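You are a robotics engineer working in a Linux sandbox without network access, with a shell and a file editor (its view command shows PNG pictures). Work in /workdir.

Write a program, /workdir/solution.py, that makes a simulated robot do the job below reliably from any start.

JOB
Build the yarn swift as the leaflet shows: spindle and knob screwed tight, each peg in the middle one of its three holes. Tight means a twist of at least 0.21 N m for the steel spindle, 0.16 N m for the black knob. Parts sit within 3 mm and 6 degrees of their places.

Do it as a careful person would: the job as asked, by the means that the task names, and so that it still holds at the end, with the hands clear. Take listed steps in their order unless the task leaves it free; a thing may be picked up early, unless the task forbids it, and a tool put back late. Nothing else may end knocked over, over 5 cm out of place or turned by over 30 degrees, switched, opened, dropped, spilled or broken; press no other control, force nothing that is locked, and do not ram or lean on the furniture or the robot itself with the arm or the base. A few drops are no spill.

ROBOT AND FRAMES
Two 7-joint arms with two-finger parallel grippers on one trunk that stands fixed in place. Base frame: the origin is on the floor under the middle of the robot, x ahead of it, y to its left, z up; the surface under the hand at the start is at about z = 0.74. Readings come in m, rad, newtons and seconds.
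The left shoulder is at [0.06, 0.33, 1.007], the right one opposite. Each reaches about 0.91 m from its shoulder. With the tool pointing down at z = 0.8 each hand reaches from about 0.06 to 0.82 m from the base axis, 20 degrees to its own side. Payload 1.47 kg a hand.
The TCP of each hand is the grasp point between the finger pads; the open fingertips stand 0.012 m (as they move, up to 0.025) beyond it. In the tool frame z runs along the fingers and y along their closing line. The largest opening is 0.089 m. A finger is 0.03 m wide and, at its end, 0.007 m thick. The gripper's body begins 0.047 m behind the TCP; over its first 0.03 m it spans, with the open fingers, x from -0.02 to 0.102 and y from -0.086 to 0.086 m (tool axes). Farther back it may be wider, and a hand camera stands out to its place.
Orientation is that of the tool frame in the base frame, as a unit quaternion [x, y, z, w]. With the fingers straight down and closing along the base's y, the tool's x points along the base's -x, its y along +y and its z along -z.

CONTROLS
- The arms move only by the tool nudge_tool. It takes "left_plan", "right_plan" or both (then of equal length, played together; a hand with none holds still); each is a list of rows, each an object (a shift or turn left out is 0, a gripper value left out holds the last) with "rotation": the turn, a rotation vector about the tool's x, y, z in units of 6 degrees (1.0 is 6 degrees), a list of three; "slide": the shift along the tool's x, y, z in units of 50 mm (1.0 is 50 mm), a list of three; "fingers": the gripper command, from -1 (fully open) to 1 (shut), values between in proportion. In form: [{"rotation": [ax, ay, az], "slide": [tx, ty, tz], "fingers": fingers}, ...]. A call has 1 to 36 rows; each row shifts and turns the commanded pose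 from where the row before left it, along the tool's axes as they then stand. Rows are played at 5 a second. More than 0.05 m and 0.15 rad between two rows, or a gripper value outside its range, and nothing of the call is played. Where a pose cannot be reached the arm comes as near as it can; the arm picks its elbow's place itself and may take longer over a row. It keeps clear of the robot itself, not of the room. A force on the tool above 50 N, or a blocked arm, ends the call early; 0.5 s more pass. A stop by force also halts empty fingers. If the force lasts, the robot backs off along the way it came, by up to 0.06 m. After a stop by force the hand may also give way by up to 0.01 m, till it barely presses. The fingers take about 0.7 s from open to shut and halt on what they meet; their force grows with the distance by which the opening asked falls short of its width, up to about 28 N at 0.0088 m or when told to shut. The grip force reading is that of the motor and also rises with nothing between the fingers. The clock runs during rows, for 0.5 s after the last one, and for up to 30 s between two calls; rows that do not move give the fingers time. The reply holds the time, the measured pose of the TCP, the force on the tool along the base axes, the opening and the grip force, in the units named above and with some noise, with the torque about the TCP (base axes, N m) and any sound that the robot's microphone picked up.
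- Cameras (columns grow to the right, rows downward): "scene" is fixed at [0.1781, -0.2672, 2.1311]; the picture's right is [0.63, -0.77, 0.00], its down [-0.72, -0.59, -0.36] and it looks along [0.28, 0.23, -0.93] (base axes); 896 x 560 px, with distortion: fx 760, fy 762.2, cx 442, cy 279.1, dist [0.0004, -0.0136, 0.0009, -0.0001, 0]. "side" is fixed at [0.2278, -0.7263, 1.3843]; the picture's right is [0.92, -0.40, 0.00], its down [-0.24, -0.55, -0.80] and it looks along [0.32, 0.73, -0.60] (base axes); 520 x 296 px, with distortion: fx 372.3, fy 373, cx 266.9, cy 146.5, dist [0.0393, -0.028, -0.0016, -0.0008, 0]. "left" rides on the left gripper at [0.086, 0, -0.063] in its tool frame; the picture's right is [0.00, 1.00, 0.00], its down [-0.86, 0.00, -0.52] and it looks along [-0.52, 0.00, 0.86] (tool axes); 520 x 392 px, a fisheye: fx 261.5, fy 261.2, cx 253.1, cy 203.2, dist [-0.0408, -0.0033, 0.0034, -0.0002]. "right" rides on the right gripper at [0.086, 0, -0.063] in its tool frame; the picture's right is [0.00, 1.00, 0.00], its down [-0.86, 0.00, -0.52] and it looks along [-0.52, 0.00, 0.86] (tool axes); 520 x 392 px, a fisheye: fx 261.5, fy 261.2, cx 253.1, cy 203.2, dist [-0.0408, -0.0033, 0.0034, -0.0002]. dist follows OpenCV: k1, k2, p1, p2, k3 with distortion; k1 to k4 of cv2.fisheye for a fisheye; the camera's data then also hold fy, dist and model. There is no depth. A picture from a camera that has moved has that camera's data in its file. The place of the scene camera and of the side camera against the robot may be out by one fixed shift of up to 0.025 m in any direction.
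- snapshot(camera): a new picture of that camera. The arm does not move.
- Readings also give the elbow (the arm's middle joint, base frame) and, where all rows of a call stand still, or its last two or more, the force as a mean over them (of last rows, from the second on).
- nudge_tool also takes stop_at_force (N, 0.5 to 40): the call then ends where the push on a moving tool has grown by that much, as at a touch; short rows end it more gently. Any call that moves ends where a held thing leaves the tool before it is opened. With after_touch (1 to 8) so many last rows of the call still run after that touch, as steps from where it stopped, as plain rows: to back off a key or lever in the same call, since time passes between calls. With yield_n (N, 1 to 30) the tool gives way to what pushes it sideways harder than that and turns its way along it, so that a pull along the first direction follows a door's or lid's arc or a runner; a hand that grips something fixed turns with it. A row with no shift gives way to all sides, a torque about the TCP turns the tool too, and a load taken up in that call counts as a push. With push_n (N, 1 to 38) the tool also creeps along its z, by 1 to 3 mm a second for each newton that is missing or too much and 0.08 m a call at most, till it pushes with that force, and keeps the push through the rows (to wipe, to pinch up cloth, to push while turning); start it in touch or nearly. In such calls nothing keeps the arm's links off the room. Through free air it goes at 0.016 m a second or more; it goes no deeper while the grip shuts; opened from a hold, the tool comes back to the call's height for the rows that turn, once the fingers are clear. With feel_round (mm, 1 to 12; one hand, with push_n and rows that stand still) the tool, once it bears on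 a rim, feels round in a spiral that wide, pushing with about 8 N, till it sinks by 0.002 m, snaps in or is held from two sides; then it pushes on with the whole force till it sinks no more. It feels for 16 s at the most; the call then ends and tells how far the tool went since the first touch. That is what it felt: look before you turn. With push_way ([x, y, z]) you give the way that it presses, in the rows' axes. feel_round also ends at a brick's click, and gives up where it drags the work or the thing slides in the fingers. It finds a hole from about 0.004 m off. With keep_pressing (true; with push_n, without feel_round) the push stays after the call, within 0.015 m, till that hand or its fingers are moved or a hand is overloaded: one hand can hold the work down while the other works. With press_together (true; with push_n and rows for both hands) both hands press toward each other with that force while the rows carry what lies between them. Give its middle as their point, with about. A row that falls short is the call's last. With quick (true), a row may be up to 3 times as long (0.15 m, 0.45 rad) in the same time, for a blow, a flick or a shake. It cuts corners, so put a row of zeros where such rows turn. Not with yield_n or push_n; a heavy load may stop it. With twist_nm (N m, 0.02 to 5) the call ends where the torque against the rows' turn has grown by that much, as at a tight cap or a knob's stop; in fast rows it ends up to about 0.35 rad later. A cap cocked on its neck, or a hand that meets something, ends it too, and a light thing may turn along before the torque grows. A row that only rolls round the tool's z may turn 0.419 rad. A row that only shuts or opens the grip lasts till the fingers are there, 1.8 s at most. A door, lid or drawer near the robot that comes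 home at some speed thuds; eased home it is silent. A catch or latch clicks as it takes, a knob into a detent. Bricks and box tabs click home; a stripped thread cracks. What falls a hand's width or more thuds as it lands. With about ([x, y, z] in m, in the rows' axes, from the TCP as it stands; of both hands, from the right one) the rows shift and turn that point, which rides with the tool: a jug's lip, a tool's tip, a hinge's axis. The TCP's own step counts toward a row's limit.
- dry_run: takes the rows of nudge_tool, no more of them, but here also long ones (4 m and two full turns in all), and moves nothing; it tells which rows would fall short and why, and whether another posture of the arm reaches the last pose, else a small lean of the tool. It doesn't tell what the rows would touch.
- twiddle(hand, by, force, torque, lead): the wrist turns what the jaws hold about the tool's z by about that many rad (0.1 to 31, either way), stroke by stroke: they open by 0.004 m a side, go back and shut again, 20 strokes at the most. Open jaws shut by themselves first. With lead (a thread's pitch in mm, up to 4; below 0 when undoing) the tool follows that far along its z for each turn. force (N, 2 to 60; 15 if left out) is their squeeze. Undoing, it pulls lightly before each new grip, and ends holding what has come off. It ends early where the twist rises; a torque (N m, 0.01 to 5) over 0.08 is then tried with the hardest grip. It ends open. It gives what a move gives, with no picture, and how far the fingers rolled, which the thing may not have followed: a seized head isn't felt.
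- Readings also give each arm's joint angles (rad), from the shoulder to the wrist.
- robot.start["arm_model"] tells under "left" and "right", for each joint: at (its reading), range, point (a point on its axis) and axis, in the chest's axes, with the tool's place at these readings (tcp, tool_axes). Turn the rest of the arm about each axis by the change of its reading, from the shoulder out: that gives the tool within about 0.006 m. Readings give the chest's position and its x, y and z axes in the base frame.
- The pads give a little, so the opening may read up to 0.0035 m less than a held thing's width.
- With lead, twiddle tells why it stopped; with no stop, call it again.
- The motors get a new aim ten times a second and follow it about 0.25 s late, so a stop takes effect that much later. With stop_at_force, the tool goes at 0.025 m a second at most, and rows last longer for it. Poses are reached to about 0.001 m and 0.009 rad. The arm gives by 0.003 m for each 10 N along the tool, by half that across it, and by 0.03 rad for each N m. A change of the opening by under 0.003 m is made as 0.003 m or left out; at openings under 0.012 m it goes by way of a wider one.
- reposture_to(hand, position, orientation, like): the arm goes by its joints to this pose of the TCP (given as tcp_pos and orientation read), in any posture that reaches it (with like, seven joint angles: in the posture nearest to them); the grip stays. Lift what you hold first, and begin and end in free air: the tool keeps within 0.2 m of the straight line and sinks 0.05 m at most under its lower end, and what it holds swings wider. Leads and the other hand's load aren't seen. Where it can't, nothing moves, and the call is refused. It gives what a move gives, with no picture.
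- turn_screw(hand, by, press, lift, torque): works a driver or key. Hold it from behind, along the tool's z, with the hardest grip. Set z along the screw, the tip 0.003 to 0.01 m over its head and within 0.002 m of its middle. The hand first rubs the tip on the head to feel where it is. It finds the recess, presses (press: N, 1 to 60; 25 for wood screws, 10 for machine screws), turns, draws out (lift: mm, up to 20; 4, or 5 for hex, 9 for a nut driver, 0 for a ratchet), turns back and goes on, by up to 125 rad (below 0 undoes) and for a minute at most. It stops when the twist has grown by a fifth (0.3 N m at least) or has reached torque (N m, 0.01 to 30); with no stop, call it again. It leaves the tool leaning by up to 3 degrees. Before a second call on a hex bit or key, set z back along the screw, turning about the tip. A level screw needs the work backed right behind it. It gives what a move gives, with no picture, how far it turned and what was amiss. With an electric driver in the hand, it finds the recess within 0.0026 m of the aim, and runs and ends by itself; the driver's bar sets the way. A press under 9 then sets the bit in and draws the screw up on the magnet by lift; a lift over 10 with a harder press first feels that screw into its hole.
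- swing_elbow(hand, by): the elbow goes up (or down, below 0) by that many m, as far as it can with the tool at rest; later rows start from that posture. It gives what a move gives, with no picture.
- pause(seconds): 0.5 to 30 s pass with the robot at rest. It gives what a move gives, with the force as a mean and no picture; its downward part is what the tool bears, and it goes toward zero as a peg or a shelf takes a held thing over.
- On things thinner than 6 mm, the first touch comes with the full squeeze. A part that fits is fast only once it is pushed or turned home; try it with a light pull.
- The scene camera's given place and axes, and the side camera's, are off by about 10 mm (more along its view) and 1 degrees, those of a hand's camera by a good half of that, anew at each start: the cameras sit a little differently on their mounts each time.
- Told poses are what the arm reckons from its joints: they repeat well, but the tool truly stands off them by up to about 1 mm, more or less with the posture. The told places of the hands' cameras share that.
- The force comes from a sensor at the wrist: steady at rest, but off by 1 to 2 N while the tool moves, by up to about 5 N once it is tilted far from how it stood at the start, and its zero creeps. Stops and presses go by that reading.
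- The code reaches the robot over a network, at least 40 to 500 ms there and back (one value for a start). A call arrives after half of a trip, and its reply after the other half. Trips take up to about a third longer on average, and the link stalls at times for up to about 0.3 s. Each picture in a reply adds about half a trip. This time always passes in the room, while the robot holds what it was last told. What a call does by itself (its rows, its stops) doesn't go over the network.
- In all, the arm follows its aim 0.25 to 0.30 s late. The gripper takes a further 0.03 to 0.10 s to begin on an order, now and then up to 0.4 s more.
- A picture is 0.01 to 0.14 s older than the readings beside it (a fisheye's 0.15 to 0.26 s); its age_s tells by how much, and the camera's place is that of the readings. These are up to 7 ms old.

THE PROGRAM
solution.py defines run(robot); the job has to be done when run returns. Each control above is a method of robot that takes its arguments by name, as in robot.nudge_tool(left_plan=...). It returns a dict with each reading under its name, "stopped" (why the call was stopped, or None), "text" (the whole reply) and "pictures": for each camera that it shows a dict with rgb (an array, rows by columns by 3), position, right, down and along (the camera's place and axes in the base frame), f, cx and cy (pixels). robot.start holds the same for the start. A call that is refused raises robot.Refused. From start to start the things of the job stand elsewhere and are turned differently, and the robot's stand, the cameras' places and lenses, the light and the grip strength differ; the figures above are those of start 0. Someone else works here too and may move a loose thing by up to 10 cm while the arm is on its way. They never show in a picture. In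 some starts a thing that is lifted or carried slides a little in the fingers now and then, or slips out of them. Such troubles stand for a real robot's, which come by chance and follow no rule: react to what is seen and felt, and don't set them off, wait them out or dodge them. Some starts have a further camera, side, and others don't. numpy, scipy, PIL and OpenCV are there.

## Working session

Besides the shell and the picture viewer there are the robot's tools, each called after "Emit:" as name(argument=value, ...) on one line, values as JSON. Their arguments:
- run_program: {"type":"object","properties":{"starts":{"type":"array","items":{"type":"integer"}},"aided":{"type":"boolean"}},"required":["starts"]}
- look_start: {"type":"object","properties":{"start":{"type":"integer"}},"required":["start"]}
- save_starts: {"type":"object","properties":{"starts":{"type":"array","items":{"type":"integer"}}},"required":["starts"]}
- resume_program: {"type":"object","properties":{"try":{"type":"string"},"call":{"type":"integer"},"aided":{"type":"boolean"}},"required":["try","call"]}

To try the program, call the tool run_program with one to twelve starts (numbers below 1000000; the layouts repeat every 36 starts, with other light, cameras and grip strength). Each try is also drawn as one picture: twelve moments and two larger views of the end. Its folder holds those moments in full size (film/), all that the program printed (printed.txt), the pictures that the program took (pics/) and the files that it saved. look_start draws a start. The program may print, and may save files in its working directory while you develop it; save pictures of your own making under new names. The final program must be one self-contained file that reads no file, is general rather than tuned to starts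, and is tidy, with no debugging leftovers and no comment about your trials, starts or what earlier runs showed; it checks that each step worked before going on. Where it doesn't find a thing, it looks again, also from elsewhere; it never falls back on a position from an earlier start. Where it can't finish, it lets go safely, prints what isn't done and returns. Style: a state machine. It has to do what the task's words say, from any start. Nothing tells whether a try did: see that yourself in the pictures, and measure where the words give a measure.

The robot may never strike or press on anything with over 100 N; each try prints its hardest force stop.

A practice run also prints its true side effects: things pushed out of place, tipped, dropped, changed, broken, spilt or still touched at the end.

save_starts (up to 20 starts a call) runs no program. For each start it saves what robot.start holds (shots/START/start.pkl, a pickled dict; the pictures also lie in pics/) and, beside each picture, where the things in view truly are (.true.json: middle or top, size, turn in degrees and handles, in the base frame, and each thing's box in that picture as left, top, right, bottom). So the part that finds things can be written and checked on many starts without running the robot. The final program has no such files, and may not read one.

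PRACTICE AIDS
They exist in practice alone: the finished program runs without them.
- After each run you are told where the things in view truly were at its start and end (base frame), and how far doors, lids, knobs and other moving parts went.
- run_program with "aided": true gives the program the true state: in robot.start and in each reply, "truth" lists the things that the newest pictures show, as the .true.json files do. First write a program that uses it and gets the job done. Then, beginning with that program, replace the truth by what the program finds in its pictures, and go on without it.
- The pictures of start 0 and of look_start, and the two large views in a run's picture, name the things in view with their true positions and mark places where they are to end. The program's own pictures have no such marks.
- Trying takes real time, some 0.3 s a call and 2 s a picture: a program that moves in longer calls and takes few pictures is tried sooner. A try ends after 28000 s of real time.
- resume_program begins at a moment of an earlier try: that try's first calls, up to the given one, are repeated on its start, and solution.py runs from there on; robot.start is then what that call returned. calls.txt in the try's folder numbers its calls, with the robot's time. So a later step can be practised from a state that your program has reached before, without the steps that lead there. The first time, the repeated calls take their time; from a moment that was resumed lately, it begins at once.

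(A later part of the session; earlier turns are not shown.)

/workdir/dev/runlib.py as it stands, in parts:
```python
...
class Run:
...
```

```bash
cd /workdir; ls runs | tail -30; for d in runs/033_*; do echo == $d; grep -E "gap|pull|stroke|MISHAP|MARK|State" $d/notes.txt | awk '/pull/{p=1} {print}' | grep -B3 -A1 "pull" | cut -c1-160 | head -24; done
```

```text
030_start2
030_start20
030_start21
030_start5
030_start8
031_start18
031_start19
031_start20
031_start23
031_start24
031_start26
031_start27
031_start28
031_start29
031_start30
031_start32
031_start35
032_start28
033_start28
033_start29
033_start35
033_start36
033_start39
033_start43
033_start47
033_start48
033_start58
033_start61
033_start67
033_start69
== runs/033_start28
   94 gap 13.68 [0.50 -0.20 0.40]
   96 gap -0.22 [0.30 -0.20 0.60]
   97 stroke 4.56 [-0.20 -0.11 -0.72] [0.90 0.20 3.1]
   98 pull False 7.60 -0.30
   98 MISHAP its thread has not caught
--
   235 MISHAP the swift is not where it was
   276 MISHAP the spindle is not where it was
   291 stroke 4.53 [-1.5 -1.0 -0.78] [0.0 -2.0 2.1]
   292 pull True -0.10 -0.30
   295 stroke 9.77 [0.22 -1.4 -0.88] [-1.1 0.0 2.9] 0.01 False
--
   399 gap -0.86 [0.90 -0.70 0.90]
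   413 gap 2.55 [0.90 -0.80 0.90]
   414 stroke 4.55 [-0.17 0.44 0.02] [1.0 -1.1 3.0]
   415 pull False 8.00 -0.30
   415 MISHAP its thread has not caught
   427 gap 2.62 [1.0 -0.50 1.0]
   428 stroke 4.56 [0.17 0.22 0.25] [0.90 -0.80 3.5]
   429 pull False 7.50 -0.80
   429 MISHAP its thread has not caught
   441 gap 2.39 [1.1 -0.60 0.90]
   442 stroke 4.56 [-0.39 1.2 0.18] [0.70 -1.0 1.6]
   443 pull False 7.40 0.20
== runs/033_start29
   64 gap 0.04 [0.20 0.20 -0.50]
   90 gap -0.99 [0.0 0.10 -0.30]
   91 stroke 4.74 [0.58 1.1 -0.94] [0.30 0.0 0.40]
   92 pull True 0.00 0.10
   95 stroke 9.98 [1.1 -0.38 -1.2] [1.3 0.80 2.6] 0.04 False
--
   214 gap -0.02 [0.40 0.50 -0.30]
   226 gap 2.27 [0.30 0.20 0.30]
   227 stroke 4.53 [-1.6 1.4 -3.5] [-1.9 -1.0 3.4]
   228 pull True 0.10 0.20
   231 stroke 9.77 [0.85 1.2 -0.60] [1.6 0.70 2.6] 0.04 False
== runs/033_start35
   105 gap 14.53 [-0.30 -0.20 0.70]
   107 gap 1.23 [1.1 -0.40 0.20]
   108 stroke 4.58 [-2.0 -2.7 -0.87] [0.50 0.10 -0.20]
   109 pull True 0.00 0.10
   112 stroke 9.81 [0.52 0.12 -0.97] [0.70 -0.90 2.9] 0.00 False
--
   217 gap -0.80 [0.20 -0.40 0.40]
   231 gap 2.37 [-0.40 -0.20 0.30]
   232 stroke 4.51 [-0.17 -0.02 -3.1] [-1.9 1.9 3.2]
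   233 pull True -0.10 -0.10
   236 stroke 9.75 [0.53 -0.32 -0.50] [-1.1 1.0 3.6] -0.02 False
== runs/033_start36
   90 gap 13.69 [-0.10 0.20 0.0]
   92 gap -0.01 [0.20 0.0 -0.10]
   93 stroke 4.70 [-0.84 -0.23 -0.83] [-0.90 0.0 2.8]
   94 pull True 0.00 0.50
   97 stroke 9.94 [0.86 -0.83 -1.0] [1.5 0.40 2.3] 0.02 False
--
   203 gap -0.17 [-0.20 0.80 0.0]
   217 gap 2.49 [0.10 0.90 0.20]
   218 stroke 4.74 [-0.88 -0.24 -3.2] [-1.8 -0.60 2.6]
   219 pull True 0.00 -0.10
   222 stroke 9.98 [0.12 -0.04 -1.1] [-1.7 0.80 3.1] 0.01 False
== runs/033_start39
   66 gap 0.10 [-0.50 0.0 -0.10]
   93 gap -0.33 [0.30 -0.10 -0.30]
   94 stroke 4.56 [0.11 0.86 -2.0] [-0.70 -0.60 2.5]
   95 pull True -0.10 -0.30
   98 stroke 9.80 [1.6 -0.04 -0.81] [-0.20 -0.60 3.2] 0.03 False
--
   205 gap -0.38 [0.10 -0.20 0.30]
   229 gap 2.09 [0.40 -0.40 1.1]
   230 stroke 4.66 [0.99 -1.2 -2.7] [1.6 -1.1 1.5]
   231 pull True 0.40 -0.50
   234 stroke 9.90 [0.79 1.4 -1.7] [1.2 1.6 3.0] -0.01 False
== runs/033_start43
   65 gap -0.09 [0.60 0.10 -0.70]
   81 gap -0.02 [0.80 0.30 -0.30]
   82 stroke 4.62 [-0.95 -0.68 4.4] [0.60 0.20 0.80]
   83 pull True 0.00 0.30
   86 stroke 9.85 [-0.25 -1.6 -0.92] [-0.30 0.70 2.3] -0.03 False
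--
   199 gap -0.46 [0.30 0.0 0.20]
   225 gap 2.09 [0.30 0.0 0.0]
   226 stroke 4.67 [-1.6 0.12 -3.0] [-0.60 1.6 2.4]
   227 pull True 0.00 0.00
   230 stroke 9.91 [1.1 -0.38 -0.82] [-0.10 1.2 3.5] 0.01 False
== runs/033_start47
   141 gap 13.24 [0.40 0.40 0.60]
   143 gap -0.36 [-0.30 0.10 0.20]
   144 stroke 4.57 [-0.98 -0.79 -1.5] [0.60 0.40 1.1]
   145 pull True 0.00 0.20
   148 stroke 9.80 [0.82 -0.49 -1.5] [0.0 -0.70 3.3] 0.03 False
--
   265 gap -0.23 [0.0 0.50 0.80]
   279 gap 2.48 [0.0 0.20 0.80]
   280 stroke 4.64 [-0.23 0.37 -3.0] [-0.40 -0.50 2.4]
   281 pull True 0.00 0.00
   284 stroke 9.88 [0.67 0.47 -0.71] [0.70 2.4 2.8] 0.00 False
== runs/033_start48
   54 gap 0.25 [0.10 -0.20 -0.90]
   69 gap -0.38 [0.20 -0.10 -0.10]
   70 stroke 4.50 [0.10 0.29 -1.7] [-0.30 0.20 2.4]
   71 pull True 0.00 0.00
   74 stroke 9.74 [0.30 0.19 -0.85] [0.60 -0.20 1.7] -0.04 False
--
   204 gap -0.44 [0.0 -0.20 1.2]
   228 gap 2.07 [0.20 -0.20 0.50]
   229 stroke 4.56 [-0.51 1.4 -3.0] [-1.8 -0.40 3.4]
   230 pull True 0.00 0.80
   233 stroke 9.79 [0.19 0.02 -1.1] [0.10 -0.30 0.50] -0.01 False
== runs/033_start58
   81 gap 0.42 [0.40 0.20 -1.0]
   96 gap 0.12 [-0.30 0.30 0.30]
   97 stroke 4.73 [0.65 1.0 -0.96] [0.10 0.80 0.20]
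   98 pull True -0.10 -0.70
   101 stroke 9.96 [-0.35 -1.1 -0.46] [0.40 -0.40 0.40] 0.00 False
--
   202 gap -0.09 [-0.10 -0.40 1.0]
   216 gap 2.48 [0.10 -0.30 0.70]
   217 stroke 4.52 [-0.50 1.1 -3.3] [-0.80 1.4 2.4]
   218 pull True 0.00 -0.20
   221 stroke 9.76 [-0.50 0.27 -0.31] [1.0 -0.10 1.1] 0.04 False
== runs/033_start61
   124 gap 14.24 [0.0 -0.50 -0.20]
   126 gap 0.64 [-0.70 0.0 0.20]
   127 stroke 4.68 [0.66 1.2 -1.8] [-0.90 0.20 2.2]
   128 pull True 0.10 -1.70
   131 stroke 9.91 [-0.74 0.37 -1.3] [-0.80 0.40 2.5] 0.03 False
--
   263 gap 3.66 [0.20 0.0 0.50]
   267 gap 0.93 [0.20 0.40 -0.20]
   268 stroke 4.56 [-0.49 -0.51 -1.4] [-1.2 -1.2 2.9]
   269 pull True 0.00 0.70
   272 stroke 9.80 [0.51 -0.01 -2.1] [-0.90 -0.10 3.9] 0.00 False
== runs/033_start67
   65 gap 0.17 [-0.20 0.20 -0.40]
   93 gap -0.22 [0.20 0.30 -0.10]
   94 stroke 4.68 [0.16 -0.40 -1.6] [0.10 0.0 2.8]
   95 pull False 7.90 -0.20
   95 MISHAP its thread has not caught
== runs/033_start69
   103 gap 11.54 [0.20 0.40 -1.1]
   108 gap 1.97 [0.10 0.50 0.0]
   109 stroke 4.72 [2.9 -0.70 -3.7] [0.70 0.50 2.0]
   110 pull True 0.00 0.40
   113 stroke 9.96 [0.20 -0.00 -1.4] [-0.40 1.7 2.6] 0.01 False
--
   212 gap -0.12 [-0.20 0.60 0.50]
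   228 gap 2.47 [-0.30 0.30 0.20]
   229 stroke 4.57 [-1.3 -0.38 -3.5] [-2.7 -1.6 2.8]
   230 pull True 0.00 0.00
   233 stroke 9.81 [0.83 -0.28 -1.1] [-0.80 0.70 2.3] -0.01 False
```

```bash
cd /workdir; cat tmp/s.py; python3 tmp/s.py 033_start43 418 466 | cut -c1-260; grep -n -E "gap|gauge|MISHAP|aim|load" runs/033_start43/notes.txt | sed -n 1,200p | cut -c1-200 | tail -80
```

```text
import sys; sys.path.insert(0,'/workdir/dev')
from runlib import *
Run(sys.argv[1]).show(int(sys.argv[2]),int(sys.argv[3]))
418 nudge l 14 {} t997.7 [ 378.2 -179.7  897.8] F [0.0, 0.5, -0.6] M [-0.09, -0.01, -0.01] w57.5 
419 snap left
420 nudge l 15 {'stop_at_force': 4} t1001.8 [ 378.3 -178.5  843.1] F [0.2, 0.6, -0.4] M [-0.11, 0.02, -0.01] w57.5 
421 nudge l 1 {} t1003.0 [ 378.3 -178.6  843.3] F [0.3, 0.5, -0.3] M [-0.1, 0.01, -0.04] w28.4 
422 nudge l 20 {} t1007.7 [449.2  18.2 842.3] F [-1.4, 1.0, 0.5] M [-0.16, 0.0, -0.18] w28.1 
423 nudge l 9 {} t1010.5 [449.2  18.4 902.5] F [0.1, 0.3, -0.7] M [-0.06, 0.0, -0.02] w57.5 
424 snap left
425 nudge l 17 {} t1015.7 [665.3 340.6 884.7] F [0.1, 0.5, -0.4] M [-0.08, 0.0, -0.01] w43.5 
426 snap left
427 nudge l 18 {'stop_at_force': 4} t1020.1 [665.4 340.  810.5] F [0.7, 0.8, -0.5] M [-0.14, 0.09, -0.01] w43.5 
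428 nudge l 1 {} t1021.4 [665.5 339.9 810.6] F [0.2, 0.7, -0.5] M [-0.12, 0.02, -0.01] w14.0 
429 nudge l 4 {} t1022.9 [666.  340.  841.5] F [0.4, 0.7, -0.5] M [-0.11, 0.04, -0.02] w14.0 
430 nudge r 14 {} t1026.6 [ 576.9 -253.3  900.9] F [0.3, -0.4, 0.3] M [0.01, 0.03, -0.01] w57.5 
431 snap right
432 nudge r 15 {'stop_at_force': 4} t1030.8 [ 577.3 -254.   846.9] F [0.0, -0.3, 0.3] M [0.0, -0.02, -0.01] w57.5 
433 nudge r 1 {} t1032.0 [ 577.3 -254.   847. ] F [0.3, -0.3, 0.1] M [0.01, 0.01, -0.02] w28.1 
434 nudge l 16 {} t1035.9 [464.6 -15.3 918.1] F [-0.1, 0.8, -0.7] M [-0.12, -0.04, 0.0] w14.0 
435 snap left
436 nudge l 1 {} t1037.8 [459.9  -4.8 912.4] F [0.1, 0.3, -0.5] M [-0.05, -0.02, -0.01] w14.0 
437 nudge l 3 {} t1039.0 [459.2  -5.1 900.7] F [0.3, 0.8, -0.6] M [-0.13, 0.02, 0.0] w14.0 
438 nudge l 3 {} t1040.3 [460.3  -6.2 900.5] F [0.2, 0.6, -0.8] M [-0.11, -0.01, -0.01] w14.0 
439 nudge l 3 {} t1041.5 [459.4  -5.3 900.5] F [0.1, 0.3, -0.9] M [-0.06, -0.02, -0.01] w14.0 
440 nudge l 22 {'stop_at_force': 9.0} t1044.5 [459.5  -5.1 891.7] F [0.3, 0.8, 0.1] M [-0.12, 0.01, -0.01] w14.0 stopped in row 12 (left hand): the force on the tool changed by as much as was asked; the commanded pose now lies on the row's line, as far along a
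441 nudge l 1 {} t1045.5 [463.7 -15.6 910.2] F [0.3, 0.5, -0.4] M [-0.1, 0.02, -0.01] w14.0 
442 nudge l 3 {} t1046.7 [464.2 -14.  898.2] F [0.1, 0.9, -0.3] M [-0.13, 0.0, -0.01] w14.0 
443 nudge l 3 {} t1048.0 [464.5 -15.7 898.9] F [0.0, 0.8, -0.7] M [-0.13, -0.01, -0.01] w14.0 
444 nudge l 3 {} t1049.2 [464.4 -15.6 898.9] F [0.2, 0.6, -0.5] M [-0.1, 0.0, -0.02] w14.0 
445 nudge r 3 {} t1050.5 [ 577.3 -254.2  847. ] F [0.4, -1.7, 1.5] M [0.22, 0.11, 0.03] w28.1 
446 nudge l 21 {'stop_at_force': 9.0} t1053.4 [464.4 -15.5 892. ] F [0.1, 0.7, 0.3] M [-0.1, -0.03, 0.0] w14.0 stopped in row 11 (left hand): the force on the tool changed by as much as was asked; the commanded pose now lies on the row's line, as far along as 
447 nudge l 1 {} t1054.2 [464.4 -15.3 896.3] F [0.1, 0.7, -0.8] M [-0.12, 0.0, -0.01] w14.0 
448 nudge r 2 {} t1055.3 [ 577.7 -254.   846.7] F [-0.3, -0.5, 0.2] M [0.04, 0.06, 0.1] w28.1 
449 nudge l 20 {'stop_at_force': 9.0} t1057.8 [463.2 -14.9 891.7] F [0.5, 0.4, -0.1] M [-0.09, 0.0, -0.01] w14.0 stopped in row 9 (left hand): the force on the tool changed by as much as was asked; the commanded pose now lies on the row's line, as far along as
450 nudge l 1 {} t1058.6 [463.  -14.7 895.9] F [0.2, 0.6, -0.3] M [-0.09, 0.01, -0.01] w14.0 
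451 nudge r 2 {} t1059.7 [ 577.3 -254.1  847.2] F [-0.5, -1.7, 0.6] M [0.12, 0.09, 0.18] w28.1 
452 nudge l 19 {'stop_at_force': 9.0} t1062.1 [465.8 -16.  891.2] F [0.7, 0.1, 0.4] M [-0.12, -0.01, -0.01] w14.0 stopped in row 9 (left hand): the force on the tool changed by as much as was asked; the commanded pose now lies on the row's line, as far along a
453 nudge l 1 {} t1063.0 [465.6 -15.8 895.6] F [0.3, 0.5, -0.6] M [-0.08, 0.03, -0.01] w14.0 
454 nudge r 2 {} t1064.1 [ 577.8 -253.8  847.1] F [0.4, -0.9, 1.0] M [0.21, 0.07, -0.02] w28.1 
455 nudge l 19 {'stop_at_force': 9.0} t1066.5 [463.9 -16.8 891.3] F [0.2, 0.7, 0.5] M [-0.12, -0.01, -0.01] w14.0 stopped in row 9 (left hand): the force on the tool changed by as much as was asked; the commanded pose now lies on the row's line, as far along a
456 nudge l 1 {} t1067.4 [463.4 -16.4 895.1] F [0.2, 0.6, -0.4] M [-0.1, 0.02, -0.02] w14.0 
457 nudge r 2 {} t1068.4 [ 577.4 -254.2  847. ] F [-0.2, -1.7, 1.0] M [0.22, 0.05, 0.09] w28.1 
458 nudge l 19 {'stop_at_force': 9.0} t1071.0 [465.6 -14.7 890.7] F [0.1, 0.5, 0.0] M [-0.08, -0.01, -0.01] w14.0 stopped in row 10 (left hand): the force on the tool changed by as much as was asked; the commanded pose now lies on the row's line, as far along 
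459 nudge l 1 {} t1071.8 [465.2 -14.8 894.8] F [-0.1, 0.4, -0.7] M [-0.06, -0.03, -0.01] w14.0 
460 nudge r 3 {} t1073.1 [ 577.4 -254.1  847.1] F [0.4, -1.8, 1.2] M [0.25, 0.09, 0.01] w28.1 
461 nudge l 19 {'stop_at_force': 9.0} t1075.7 [462.8 -14.3 890. ] F [0.3, 0.7, 0.1] M [-0.1, 0.01, -0.01] w14.0 stopped in row 10 (left hand): the force on the tool changed by as much as was asked; the commanded pose now lies on the row's line, as far along as
462 nudge l 2 {} t1076.9 [463.5 -14.6 885.6] F [0.2, 0.8, -0.4] M [-0.13, 0.0, -0.01] w25.7 
463 nudge r 3 {} t1078.2 [ 577.6 -254.3  847. ] F [-0.3, -1.1, 1.3] M [0.17, 0.13, 0.12] w28.1 
464 nudge l 17 {'stop_at_force': 3.0} t1082.2 [464.2 -15.8 859.3] F [-0.3, 1.0, 1.8] M [-0.13, 0.0, -0.02] w25.7 
465 nudge l 1 {} t1083.5 [464.3 -15.8 858.5] F [0.6, 1.3, 1.0] M [-0.09, -0.02, 0.0] w0.0 
466 nudge l 5 {'stop_at_force': 40} t1085.1 [465.1 -16.  860.8] F [0.2, 0.5, -0.5] M [-0.08, 0.0, -0.01] w0.0 
85:   132 load 1 [0.27 -0.02 0.07] [0.03 0.13 -0.00] 1.00 35
88:   132 aim spindle [-0.23 0.20 0.00] 0.87 72
89:   137 gap -0.08 [0.30 0.10 0.30]
99:   146 load 1 [0.95 0.06 0.07] [-0.03 0.44 0.00] 0.90 33
102:   146 aim spindle [-0.02 0.12 -0.00] 0.90 57
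103:   151 gap -0.08 [0.0 0.30 0.40]
113:   162 load 1 [0.16 0.02 -0.01] [0.02 0.06 -0.03] 0.92 148
116:   162 aim spindle [0.21 -0.21 -0.00] 0.90 37
117:   167 gap 37.47 [-0.30 0.50 0.60]
118:   169 gap 0.07 [0.50 0.0 0.60]
129:   179 load 1 [-0.17 0.01 -0.03] [0.01 -0.12 0.03] 0.97 140
133:   179 aim spindle [0.95 -0.08 0.00] 0.93 38
134:   184 gap -0.08 [-0.20 0.40 0.90]
145:   194 load 1 [0.62 0.07 0.05] [-0.01 0.41 0.00] 0.97 38
149:   194 aim spindle [0.62 0.39 -0.00] 0.97 31
150:   199 gap -0.46 [0.30 0.0 0.20]
160:   208 load 1 [1.0 -0.27 0.02] [0.01 0.00 -0.00] 0.99 24
167:   220 load 1 [-0.27 -0.07 0.01] [-0.00 0.06 -0.00] 0.96 20
171:   220 aim spindle [0.17 0.29 -0.00] 1.00 23
172:   225 gap 2.09 [0.30 0.0 0.0]
223:   284 load 1 [-0.25 -0.02 -0.00] [0.01 -0.03 0.00] 0.77 7
227:   284 aim walnut arm [0.07 -0.07 -0.00] 0.93 105
228:   289 gap 12.70 [-0.10 0.50 0.50]
229:   295 gap 7.70 [0.20 0.90 0.40]
264:   336 load 1 [-0.50 -0.04 -0.00] [0.01 -0.06 0.00] 0.80 8
268:   336 aim beech arm [0.17 -0.04 -0.00] 0.95 87
269:   341 gap 13.20 [0.30 0.60 0.0]
270:   347 gap -0.90 [0.0 0.40 1.0]
305:   387 load 1 [-0.22 -0.04 -0.00] [-0.01 -0.03 -0.00] 0.81 7
309:   387 aim walnut arm [-0.15 0.28 -0.00] 0.94 105
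310:   390 gap 13.30 [0.10 1.0 0.40]
311:   396 gap 6.50 [0.0 0.50 -0.60]
346:   435 load 1 [-1.2 -0.07 -0.01] [0.08 -0.15 0.00] 0.87 8
350:   435 aim beech arm [0.29 -0.08 -0.00] 0.95 87
351:   440 gap 13.10 [0.30 0.80 0.10]
352:   446 gap 13.40 [0.10 0.70 0.30]
353:   449 gap 13.10 [0.50 0.40 -0.10]
354:   452 gap 12.60 [0.70 0.10 0.40]
355:   455 gap 12.70 [0.20 0.70 0.50]
356:   458 gap 12.10 [0.10 0.50 0.0]
357:   461 gap 11.40 [0.30 0.70 0.10]
369:   472 MISHAP the peg 3 is not at its place
380:   491 load 2 [0.50 0.10 -1.0] [0.32 0.22 -0.00] 0.83 110
382:   495 MISHAP the fingers did not close on the part
393:   518 load 2 [0.31 0.24 -1.5] [0.40 -0.20 0.00] 0.83 105
396:   526 load 2 [-0.53 0.57 -0.54] [0.02 -0.88 -0.00] 0.58 69
403:   533 load 1 [0.45 -0.37 0.02] [0.15 0.07 -0.00] 0.68 21
407:   533 aim beech arm [0.31 -0.04 -0.00] 0.93 97
408:   538 gap 13.72 [0.40 0.70 0.20]
409:   543 gap 14.42 [0.90 0.40 0.10]
410:   546 gap 14.52 [0.60 0.30 0.30]
411:   549 gap 14.12 [0.50 0.60 0.50]
412:   552 gap 13.92 [0.80 0.70 0.20]
413:   555 gap 14.02 [0.10 1.1 0.20]
414:   558 gap 12.82 [0.90 0.90 0.10]
415:   561 gap 12.42 [0.70 0.50 0.20]
416:   564 gap 11.92 [1.0 0.50 0.40]
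421:   569 MISHAP stopped in row 2 (left hand): the held thing left the tool; the commanded pose is now the measured one
427:   579 MISHAP the peg 3 is not at its place
439:   593 MISHAP stopped in row 5 (right hand): the held thing left the tool; the commanded pose is now the measured one
448:   611 load 1 [-0.32 0.08 -0.01] [-0.08 -0.11 -0.00] 1.00 37
456:   625 load 2 [0.90 0.08 -0.96] [0.41 0.21 -0.00] 0.84 107
459:   633 load 2 [0.02 0.34 -0.41] [0.04 -0.81 0.00] 0.56 67
466:   640 load 1 [-0.12 -0.31 -0.02] [-0.13 0.31 0.00] 0.67 21
470:   640 aim beech arm [-0.12 0.33 -0.00] 0.95 99
471:   643 gap 14.32 [0.20 0.80 0.50]
472:   649 gap 14.12 [0.30 0.70 0.20]
473:   652 gap 14.42 [0.50 0.60 0.60]
474:   655 gap 13.82 [0.60 0.60 0.50]
475:   658 gap 14.02 [0.60 0.70 0.40]
476:   661 gap 12.92 [0.30 1.5 0.20]
477:   664 gap 12.32 [0.60 0.60 0.40]
489:   675 MISHAP the peg 3 is not at its place
496:   685 MISHAP there is no way to grip the peg
501:   694 MISHAP there is no way to grip the peg
506:   703 MISHAP there is no way to grip the peg
511:   713 MISHAP there is no way to grip the peg
516:   722 MISHAP there is no way to grip the peg
521:   731 MISHAP there is no way to grip the peg
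526:   741 MISHAP there is no way to grip the peg
```

```bash
cd /workdir; cat dev/runlib.py; sed -n 335,372p runs/033_start43/notes.txt | cut -c1-220; cat tmp/v1.py
```

```text
from lib import *
import built
class Run:
    def __init__(s,name):
        s.start,s.log,s.marks=pickle.load(open(f'/workdir/runs/{name}/log.pkl','rb'))
    def builder(s,n):
        """state at the last mark at or before call n"""
        m=[m for m in s.marks if m[0]<=n][-1]
        class F: start=s.start; Refused=KeyError
        if 'rgb' not in F.start['pictures']['left']: pass
        b=restore(F,m[2]); b.rig.readings=s.readings(m[0]); return b
    def readings(s,n):
        for name,k,r in s.log[:n][::-1]:
            if name!='snapshot' and isinstance(r,dict): return r
        return s.start
    def view(s,n,mounts=None):
        """n: 1-based call number of a snapshot"""
        name,k,r=s.log[n-1]; assert name=='snapshot',name; h=k['camera']; rd=s.readings(n)
        mounts=mounts or s.builder(max(n,s.marks[min(1,len(s.marks)-1)][0])).rig.mounts
        return View(r['pictures'][h],h,mounts[h],[Body('gripper',gripper(rd[x+'_gripper_width']),tool(rd,x)) for x in HANDS])
    def truth(s,n,name):
        return [t for t in s.log[n-1][2].get('truth',[]) if NAMES.get(t['name'],t['name'])==name]
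    def show(s,a,b):
        for i in range(a,min(b,len(s.log))+1):
            name,k,r=s.log[i-1]
            if name=='snapshot': print(i,'snap',k['camera']); continue
            if not isinstance(r,dict): print(i,name,r); continue
            h=k.get('hand') or ('left' if 'left_plan' in k else 'right')
            print(i,name[:5],h[0],len(k.get(h+'_plan',[])),{a:b for a,b in k.items() if a not in('hand','left_plan','right_plan','position','like','orientation','about')},'t%.1f'%r['time_s'],(np.array(r[h+'_tcp_pos'])*1000).round(1),'F',r[h+'_contact_force'],'M',r[h+'_moment'],'w%.1f'%(r[h+'_gripper_width']*1000),r['stopped'] or '')
def sheet(R,ns,bodies=None,s=1.3,out='tmp/a.png',cols=2):
    ims=[]
    for n in ns:
        v=R.view(n); b=R.builder(n); bs=bodies or b.scene.bodies(); im=drawfit(v,bs,s); cv2.putText(im,'%d %s'%(n,v.hand),(5,20),0,0.6,(0,255,255),2); ims.append(im)
    while len(ims)%cols: ims.append(ims[0]*0)
    cv2.imwrite(out,np.vstack([np.hstack(ims[i:i+cols]) for i in range(0,len(ims),cols)]))
def zoom(v,bodies,centre,half=55,s=5,others=None):
    im=drawfit(v,bodies,s,others); c=(v.pixels(centre)*s).astype(int); h=half*s
    im=cv2.copyMakeBorder(im,h,h,h,h,0); return im[c[1]:c[1]+2*h,c[0]:c[0]+2*h]
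   424 swift [1.5 0.32 0.0] [128.5 -140.4 -64.9 25.9]
424 t=1010 FETCH peg 3
   424 plan left left 1.59 0.00 1.07 44.00
   426 sight block [0.23 0.33 -0.00] 1.00 157
   428 grip 14.00 22.90 [0.20 0.70 -0.50]
429 t=1023 MOUNT peg 3
   431 cross beech arm 0.85 183 214
   431 cross beech foot 0.91 136 146
   431 swift [-0.66 -0.32 0.0] [128.2 -140.0 -64.9 26.5]
   433 grip 28.10 22.90 [0.30 -0.30 0.10]
   435 slid? 0.87 8 10 0.97 11 12
   435 load 1 [-1.2 -0.07 -0.01] [0.08 -0.15 0.00] 0.87 8
   435 cross beech arm 0.96 200 207
   435 cross beech foot 0.91 64 67
   435 swift [-0.76 -0.18 0.0] [128.7 -140.5 -64.8 26.0]
   435 aim beech arm [0.29 -0.08 -0.00] 0.95 87
   440 gap 13.10 [0.30 0.80 0.10]
   446 gap 13.40 [0.10 0.70 0.30]
   449 gap 13.10 [0.50 0.40 -0.10]
   452 gap 12.60 [0.70 0.10 0.40]
   455 gap 12.70 [0.20 0.70 0.50]
   458 gap 12.10 [0.10 0.50 0.0]
   461 gap 11.40 [0.30 0.70 0.10]
461 t=1076 PRESS peg 3
   462 !! heard: thud
   464 touch -6.20
   466 press 12 [0.69 -0.49 -4.7] -2.60 [0.20 0.50 -0.50] [-0.20 -1.0 1.8]
   469 touch -5.90
471 t=1096 CHECK peg 3
   472 cross beech arm 0.87 193 213
   472 cross beech foot 0.88 71 74
   472 swift [0.34 0.00 0.0] [128.6 -140.5 -64.9 25.8]
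   472   ERR peg [-78.2 -38.5 111.9] tilt 89 0.00
   472 check peg 3 [0.14 0.26 0.00] 0.03 1 28
   472 MISHAP the peg 3 is not at its place
472 t=1096 RECOVER peg 3
476 t=1108 SEARCH peg 3
   482 find peg [542.8 22.9 747.5] 88.80 0.97
import sys; sys.path.insert(0,'/workdir/dev')
from runlib import *
def snaps(R,after,k):
    return [i+1 for i,(n,_,_) in enumerate(R.log) if n=='snapshot' and i+1>after][:k]
if __name__=='__main__':
    ims=[]
    for a in sys.argv[1:]:
        run,after=a.split(':'); R=Run(run)
        for n in snaps(R,int(after),2):
            im=cv2.cvtColor(np.asarray(R.log[n-1][2]['pictures'][R.log[n-1][1]['camera']]['rgb']),cv2.COLOR_RGB2BGR).copy()
            cv2.putText(im,f'{run[4:]} {n}',(5,20),0,0.6,(0,255,255),2); ims.append(im)
    while len(ims)%4: ims.append(ims[0]*0)
    cv2.imwrite('/workdir/tmp/a.png',np.vstack([np.hstack(ims[i:i+4]) for i in range(0,len(ims),4)]))
```

```bash
cd /workdir; grep -n -E "^ +(3[7-9][0-9]|4[0-4][0-9]) " runs/033_start69/notes.txt | cut -c1-200; python3 tmp/s.py 033_start69 386 432 | cut -c1-170
```

```text
298:   371 touch 1.30
300:   374 cross beech arm 0.83 201 224
301:   374 cross beech foot 0.74 95 117
302:   374 swift [0.14 0.24 0.0] [112.3 -157.2 25.8 115.1]
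303:   374 check peg 2 [0.42 0.20 -1.2] 0.98 28 29
305:   374 turn beech arm left 1.80 -90.79
306:   377 cross beech arm 1.00 116 116
307:   377 cross beech foot 1.00 55 56
308:   377 swift [-0.05 -0.28 0.0] [112.0 -157.5 25.7 115.1]
309:   379 grip 27.90 27.80 [0.0 1.0 0.20]
310:   380 turned [-0.90 0.20 0.90]
311:   382 cross beech arm 0.88 108 119
312:   382 cross beech foot 0.82 75 91
313:   382 swift [-0.71 -0.98 0.0] [111.9 -157.6 -65.1 24.7]
315:   382 plan left left 1.53 0.00 1.03 44.00
316:   384 sight block [0.20 0.42 -0.00] 0.98 104
317:   387 grip 13.90 28.10 [0.20 0.90 0.30]
319:   390 cross beech arm 0.84 191 219
320:   390 cross beech foot 0.82 113 136
321:   390 swift [-0.17 -0.77 0.0] [111.7 -158.2 -65.3 24.2]
322:   392 grip 27.90 28.10 [-0.30 0.10 -0.30]
323:   394 slid? 0.78 7 8 1.00 8 8
324:   394 load 1 [-0.90 -0.01 -0.01] [0.05 -0.12 0.00] 0.78 7
325:   394 cross beech arm 0.92 215 226
326:   394 cross beech foot 0.86 94 108
327:   394 swift [0.53 0.42 0.0] [110.7 -157.7 -65.1 24.6]
328:   394 aim beech arm [-0.50 0.01 -0.00] 0.99 90
329:   399 gap 13.20 [0.30 1.1 1.4]
330:   405 gap 13.20 [0.60 0.80 1.2]
331:   408 gap 13.70 [0.50 1.0 0.70]
332:   411 gap 12.80 [0.80 0.50 1.0]
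333:   414 gap 13.20 [0.50 0.60 1.1]
334:   417 gap 13.30 [0.10 1.2 0.90]
335:   420 gap 12.90 [0.60 1.3 1.0]
336:   423 gap 12.60 [0.20 0.70 0.60]
337:   426 gap 12.00 [0.40 0.60 1.0]
338:   429 gap 11.30 [0.40 0.90 0.80]
340:   432 touch -5.90
341:   434 press 12 [0.15 -0.09 -3.6] -1.70 [0.50 1.1 0.10] [-0.40 -0.20 1.3]
342:   437 touch -6.20
344:   440 cross beech arm 0.92 212 225
345:   440 cross beech foot 0.81 99 115
346:   440 swift [0.23 -0.20 0.0] [111.1 -157.7 -65.7 24.0]
347:   440   ERR peg [-104.2 6.4 111.5] tilt 89 0.00
348:   440 check peg 3 [-0.04 -0.06 -0.00] 0.05 2 26
349:   440 MISHAP the peg 3 is not at its place
386 nudge l 3 {} t892.1 [634.7 296.3 811.8] F [0.0, 0.9, 0.1] M [-0.13, -0.03, -0.01] w43.7 
387 nudge l 1 {} t893.3 [634.6 296.3 811.6] F [0.2, 0.9, 0.3] M [-0.12, 0.0, -0.01] w13.9 
388 nudge l 4 {} t894.7 [634.6 296.8 841.9] F [0.4, 0.8, 0.4] M [-0.1, 0.04, -0.01] w13.9 
389 nudge r 16 {} t898.7 [ 615.5 -164.8  901.1] F [-0.5, 0.4, -0.5] M [-0.06, -0.08, -0.03] w57.7 
390 snap right
391 nudge r 15 {'stop_at_force': 4} t902.7 [ 615.9 -165.7  846.6] F [-0.1, 0.3, -0.3] M [-0.07, -0.03, -0.02] w57.7 
392 nudge r 1 {} t904.0 [ 615.9 -165.7  846.7] F [-0.3, 0.1, -0.3] M [-0.03, -0.06, -0.03] w27.9 
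393 nudge l 12 {} t907.0 [504.6  74.4 920.4] F [0.2, 1.1, 0.1] M [-0.15, 0.01, -0.01] w13.9 
394 snap left
395 nudge l 1 {} t908.8 [499.9  84.6 912.6] F [0.3, 0.7, 0.1] M [-0.09, 0.03, 0.0] w13.9 
396 nudge l 3 {} t910.1 [500.3  83.6 901.6] F [0.1, 0.7, 0.1] M [-0.09, 0.0, -0.01] w13.9 
397 nudge l 3 {} t911.4 [499.6  84.5 901.5] F [0.3, 1.1, 0.3] M [-0.13, 0.02, -0.01] w13.9 
398 nudge l 3 {} t912.6 [501.1  84.2 901.4] F [0.3, 1.0, 0.3] M [-0.15, 0.02, 0.0] w13.9 
399 nudge l 22 {'stop_at_force': 9.0} t915.5 [500.3  84.4 892.8] F [0.3, 1.1, 1.4] M [-0.15, 0.02, -0.01] w13.9 stopped in row 12 (left hand): the force on the tool chang
400 nudge l 1 {} t916.3 [504.1  74.6 910.1] F [0.3, 1.1, 0.1] M [-0.15, 0.01, -0.01] w13.9 
401 nudge l 3 {} t917.6 [504.4  74.2 900.1] F [0.3, 1.0, 0.0] M [-0.13, 0.02, -0.01] w13.9 
402 nudge l 3 {} t918.8 [505.8  73.7 900.3] F [0.1, 0.9, 0.1] M [-0.12, -0.01, -0.01] w13.9 
403 nudge l 3 {} t920.0 [504.3  74.1 899.4] F [0.3, 0.9, 0.4] M [-0.1, 0.02, -0.01] w13.9 
404 nudge r 3 {} t921.2 [ 616.3 -165.6  847.1] F [-1.1, 1.1, 0.5] M [0.13, 0.03, 0.03] w27.9 
405 nudge l 21 {'stop_at_force': 9.0} t924.0 [505.6  74.4 892.8] F [0.6, 0.8, 1.2] M [-0.2, 0.0, -0.01] w13.9 stopped in row 11 (left hand): the force on the tool changed
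406 nudge l 1 {} t924.9 [504.8  74.7 896.8] F [0.3, 1.0, 0.1] M [-0.13, 0.03, -0.02] w13.9 
407 nudge r 3 {} t926.1 [ 616.  -166.   846.7] F [-0.9, -0.4, 1.1] M [0.11, 0.05, 0.11] w27.9 
408 nudge l 19 {'stop_at_force': 9.0} t928.4 [504.6  74.4 893.3] F [0.5, 1.0, 0.7] M [-0.13, 0.01, 0.0] w13.9 stopped in row 9 (left hand): the force on the tool changed 
409 nudge l 1 {} t929.2 [503.5  75.5 897.3] F [0.5, 1.0, 0.2] M [-0.14, 0.05, -0.01] w13.9 
410 nudge r 2 {} t930.3 [ 616.  -166.2  847.1] F [-0.2, -0.1, 0.5] M [0.07, 0.02, -0.01] w27.9 
411 nudge l 20 {'stop_at_force': 9.0} t932.9 [506.5  73.5 892.4] F [0.8, 0.5, 1.0] M [-0.15, 0.04, -0.02] w13.9 stopped in row 10 (left hand): the force on the tool chang
412 nudge l 1 {} t933.7 [505.7  73.7 896.2] F [0.5, 1.1, -0.2] M [-0.14, 0.06, -0.02] w13.9 
413 nudge r 3 {} t935.0 [ 616.3 -166.3  846.4] F [-0.4, -0.2, 0.6] M [0.07, -0.04, -0.04] w27.9 
414 nudge l 19 {'stop_at_force': 9.0} t937.4 [505.   73.1 892.8] F [0.5, 0.6, 1.1] M [-0.15, -0.02, -0.01] w13.9 stopped in row 9 (left hand): the force on the tool chang
415 nudge l 1 {} t938.2 [503.8  73.2 896.9] F [0.0, 0.9, 0.1] M [-0.12, -0.02, -0.01] w13.9 
416 nudge r 3 {} t939.4 [ 616.5 -166.   846.7] F [-0.3, -0.7, 1.0] M [0.13, 0.01, -0.02] w27.9 
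417 nudge l 19 {'stop_at_force': 9.0} t941.9 [507.1  74.8 892.9] F [0.1, 1.2, 0.9] M [-0.13, 0.01, -0.01] w13.9 stopped in row 9 (left hand): the force on the tool change
418 nudge l 1 {} t942.7 [505.1  75.3 897. ] F [0.5, 1.0, 0.2] M [-0.12, 0.05, -0.01] w13.9 
419 nudge r 2 {} t943.7 [ 616.1 -165.9  846.8] F [-1.2, -1.1, 0.9] M [0.11, 0.01, 0.12] w27.9 
420 nudge l 19 {'stop_at_force': 9.0} t946.2 [504.5  75.1 892.5] F [0.6, 1.3, 1.0] M [-0.17, 0.05, -0.02] w13.9 stopped in row 10 (left hand): the force on the tool chang
421 nudge l 1 {} t947.1 [503.   75.7 896.6] F [0.3, 0.9, 0.1] M [-0.12, 0.03, -0.02] w13.9 
422 nudge r 2 {} t948.1 [ 616.4 -165.6  846.8] F [-0.3, -0.7, 1.0] M [0.1, -0.01, -0.02] w27.9 
423 nudge l 19 {'stop_at_force': 9.0} t950.5 [507.7  72.3 892.2] F [0.2, 0.7, 0.6] M [-0.14, -0.04, -0.02] w13.9 stopped in row 9 (left hand): the force on the tool chang
424 nudge l 1 {} t951.4 [507.4  72.8 896. ] F [0.4, 1.0, -0.1] M [-0.14, 0.04, 0.0] w13.9 
425 nudge r 3 {} t952.6 [ 616.7 -165.8  846.5] F [-0.5, 0.6, 0.5] M [0.05, -0.01, -0.02] w27.9 
426 nudge l 19 {'stop_at_force': 9.0} t955.1 [503.8  73.6 891.6] F [0.4, 0.6, 1.0] M [-0.16, 0.01, -0.01] w13.9 stopped in row 10 (left hand): the force on the tool chang
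427 nudge l 1 {} t956.0 [503.   73.6 895.4] F [0.2, 1.2, 0.1] M [-0.16, 0.02, -0.01] w13.9 
428 nudge r 3 {} t957.2 [ 615.8 -166.   847. ] F [-0.5, -0.6, 0.9] M [0.12, 0.01, 0.01] w27.9 
429 nudge l 18 {'stop_at_force': 9.0} t959.8 [505.4  76.1 890.9] F [0.4, 0.9, 0.8] M [-0.18, 0.0, -0.01] w13.9 stopped in row 10 (left hand): the force on the tool change
430 nudge l 3 {} t961.2 [504.4  74.  884.7] F [0.4, 1.0, 0.4] M [-0.15, 0.04, 0.0] w25.7 
431 nudge r 2 {} t962.3 [ 616.2 -165.8  846.9] F [-0.6, 0.5, 0.7] M [0.08, 0.03, -0.01] w27.9 
432 nudge l 18 {'stop_at_force': 3.0} t966.5 [506.2  74.5 859.6] F [0.2, 1.1, 0.3] M [-0.16, 0.02, 0.0] w25.7 
```

```bash
cd /workdir; cat > tmp/pg.py <<'E'
import sys; sys.path.insert(0,'/workdir/dev')
from runlib import *
R=Run(sys.argv[1])
for n in map(int,sys.argv[2:]):
    print(n,[ (t['name'],{k:v for k,v in t.items() if k not in('name','box','boxes')}) for t in R.log[n-1][2].get('truth',[]) if 'arm' in t['name'] or 'peg' in t['name'] or 'spindle' in t['name']])
E
python3 tmp/pg.py 033_start43 435 472 | cut -c1-2500; python3 - <<'E'
import sys; sys.path.insert(0,'/workdir/dev')
from runlib import *
ims=[]
for run,n in (('033_start43',435),('033_start43',640),('033_start69',394),('033_start43',336)):
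    R=Run(run); name,k,r=R.log[n-1]
    im=cv2.cvtColor(np.asarray(r['pictures'][k['camera']]['rgb']),cv2.COLOR_RGB2BGR)
    ims.append(cv2.resize(im,None,fx=1.6,fy=1.6,interpolation=cv2.INTER_CUBIC))
cv2.imwrite('tmp/a.png',np.vstack([np.hstack(ims[:2]),np.hstack(ims[2:])]))
E
```

```text
435 [('beech arm', {'centre': [0.512, -0.115, 0.825], 'size': [0.33, 0.028, 0.018], 'yaw': -65.0, 'tilt': 0, 'foot_top_z': [0.816, 0.834]}), ('walnut arm', {'centre': [0.512, -0.115, 0.825], 'size': [0.33, 0.028, 0.018], 'yaw': 26.0, 'tilt': 0, 'foot_top_z': [0.816, 0.834]}), ('wooden peg', {'centre': [0.61, -0.067, 0.866], 'size': [0.017, 0.017, 0.094], 'yaw': -34.0, 'tilt': 1, 'foot_top_z': [0.819, 0.913]}), ('wooden peg', {'centre': [0.413, -0.163, 0.866], 'size': [0.017, 0.017, 0.094], 'yaw': -169.0, 'tilt': 0, 'foot_top_z': [0.819, 0.913]}), ('wooden peg', {'centre': [0.465, -0.015, 0.906], 'size': [0.017, 0.017, 0.094], 'yaw': 55.0, 'tilt': 1, 'foot_top_z': [0.859, 0.953]}), ('wooden peg', {'centre': [0.559, -0.215, 0.866], 'size': [0.017, 0.017, 0.094], 'yaw': -64.0, 'tilt': 1, 'foot_top_z': [0.819, 0.913]}), ('steel spindle', {'centre': [0.511, -0.115, 0.799], 'size': [0.03, 0.03, 0.108], 'yaw': -109.0, 'tilt': 0, 'foot_top_z': [0.745, 0.853]}), ('peg block', {'centre': [0.669, 0.315, 0.753], 'size': [0.095, 0.165, 0.026], 'yaw': -83.0, 'tilt': 0, 'foot_top_z': [0.74, 0.766]})]
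472 [('beech arm', {'centre': [0.512, -0.115, 0.825], 'size': [0.33, 0.028, 0.018], 'yaw': -65.0, 'tilt': 0, 'foot_top_z': [0.816, 0.834]}), ('walnut arm', {'centre': [0.512, -0.115, 0.825], 'size': [0.33, 0.028, 0.018], 'yaw': 26.0, 'tilt': 0, 'foot_top_z': [0.816, 0.834]}), ('wooden peg', {'centre': [0.61, -0.067, 0.866], 'size': [0.017, 0.017, 0.094], 'yaw': -34.0, 'tilt': 1, 'foot_top_z': [0.819, 0.913]}), ('wooden peg', {'centre': [0.413, -0.163, 0.866], 'size': [0.017, 0.017, 0.094], 'yaw': -169.0, 'tilt': 0, 'foot_top_z': [0.819, 0.913]}), ('wooden peg', {'centre': [0.543, 0.023, 0.748], 'size': [0.017, 0.017, 0.094], 'yaw': -115.0, 'tilt': 89, 'foot_top_z': [0.735, 0.76]}), ('wooden peg', {'centre': [0.559, -0.215, 0.866], 'size': [0.017, 0.017, 0.094], 'yaw': -65.0, 'tilt': 1, 'foot_top_z': [0.819, 0.913]}), ('steel spindle', {'centre': [0.512, -0.115, 0.799], 'size': [0.03, 0.03, 0.108], 'yaw': -109.0, 'tilt': 0, 'foot_top_z': [0.745, 0.853]}), ('peg block', {'centre': [0.669, 0.315, 0.753], 'size': [0.095, 0.165, 0.026], 'yaw': -83.0, 'tilt': 0, 'foot_top_z': [0.74, 0.766]})]
```

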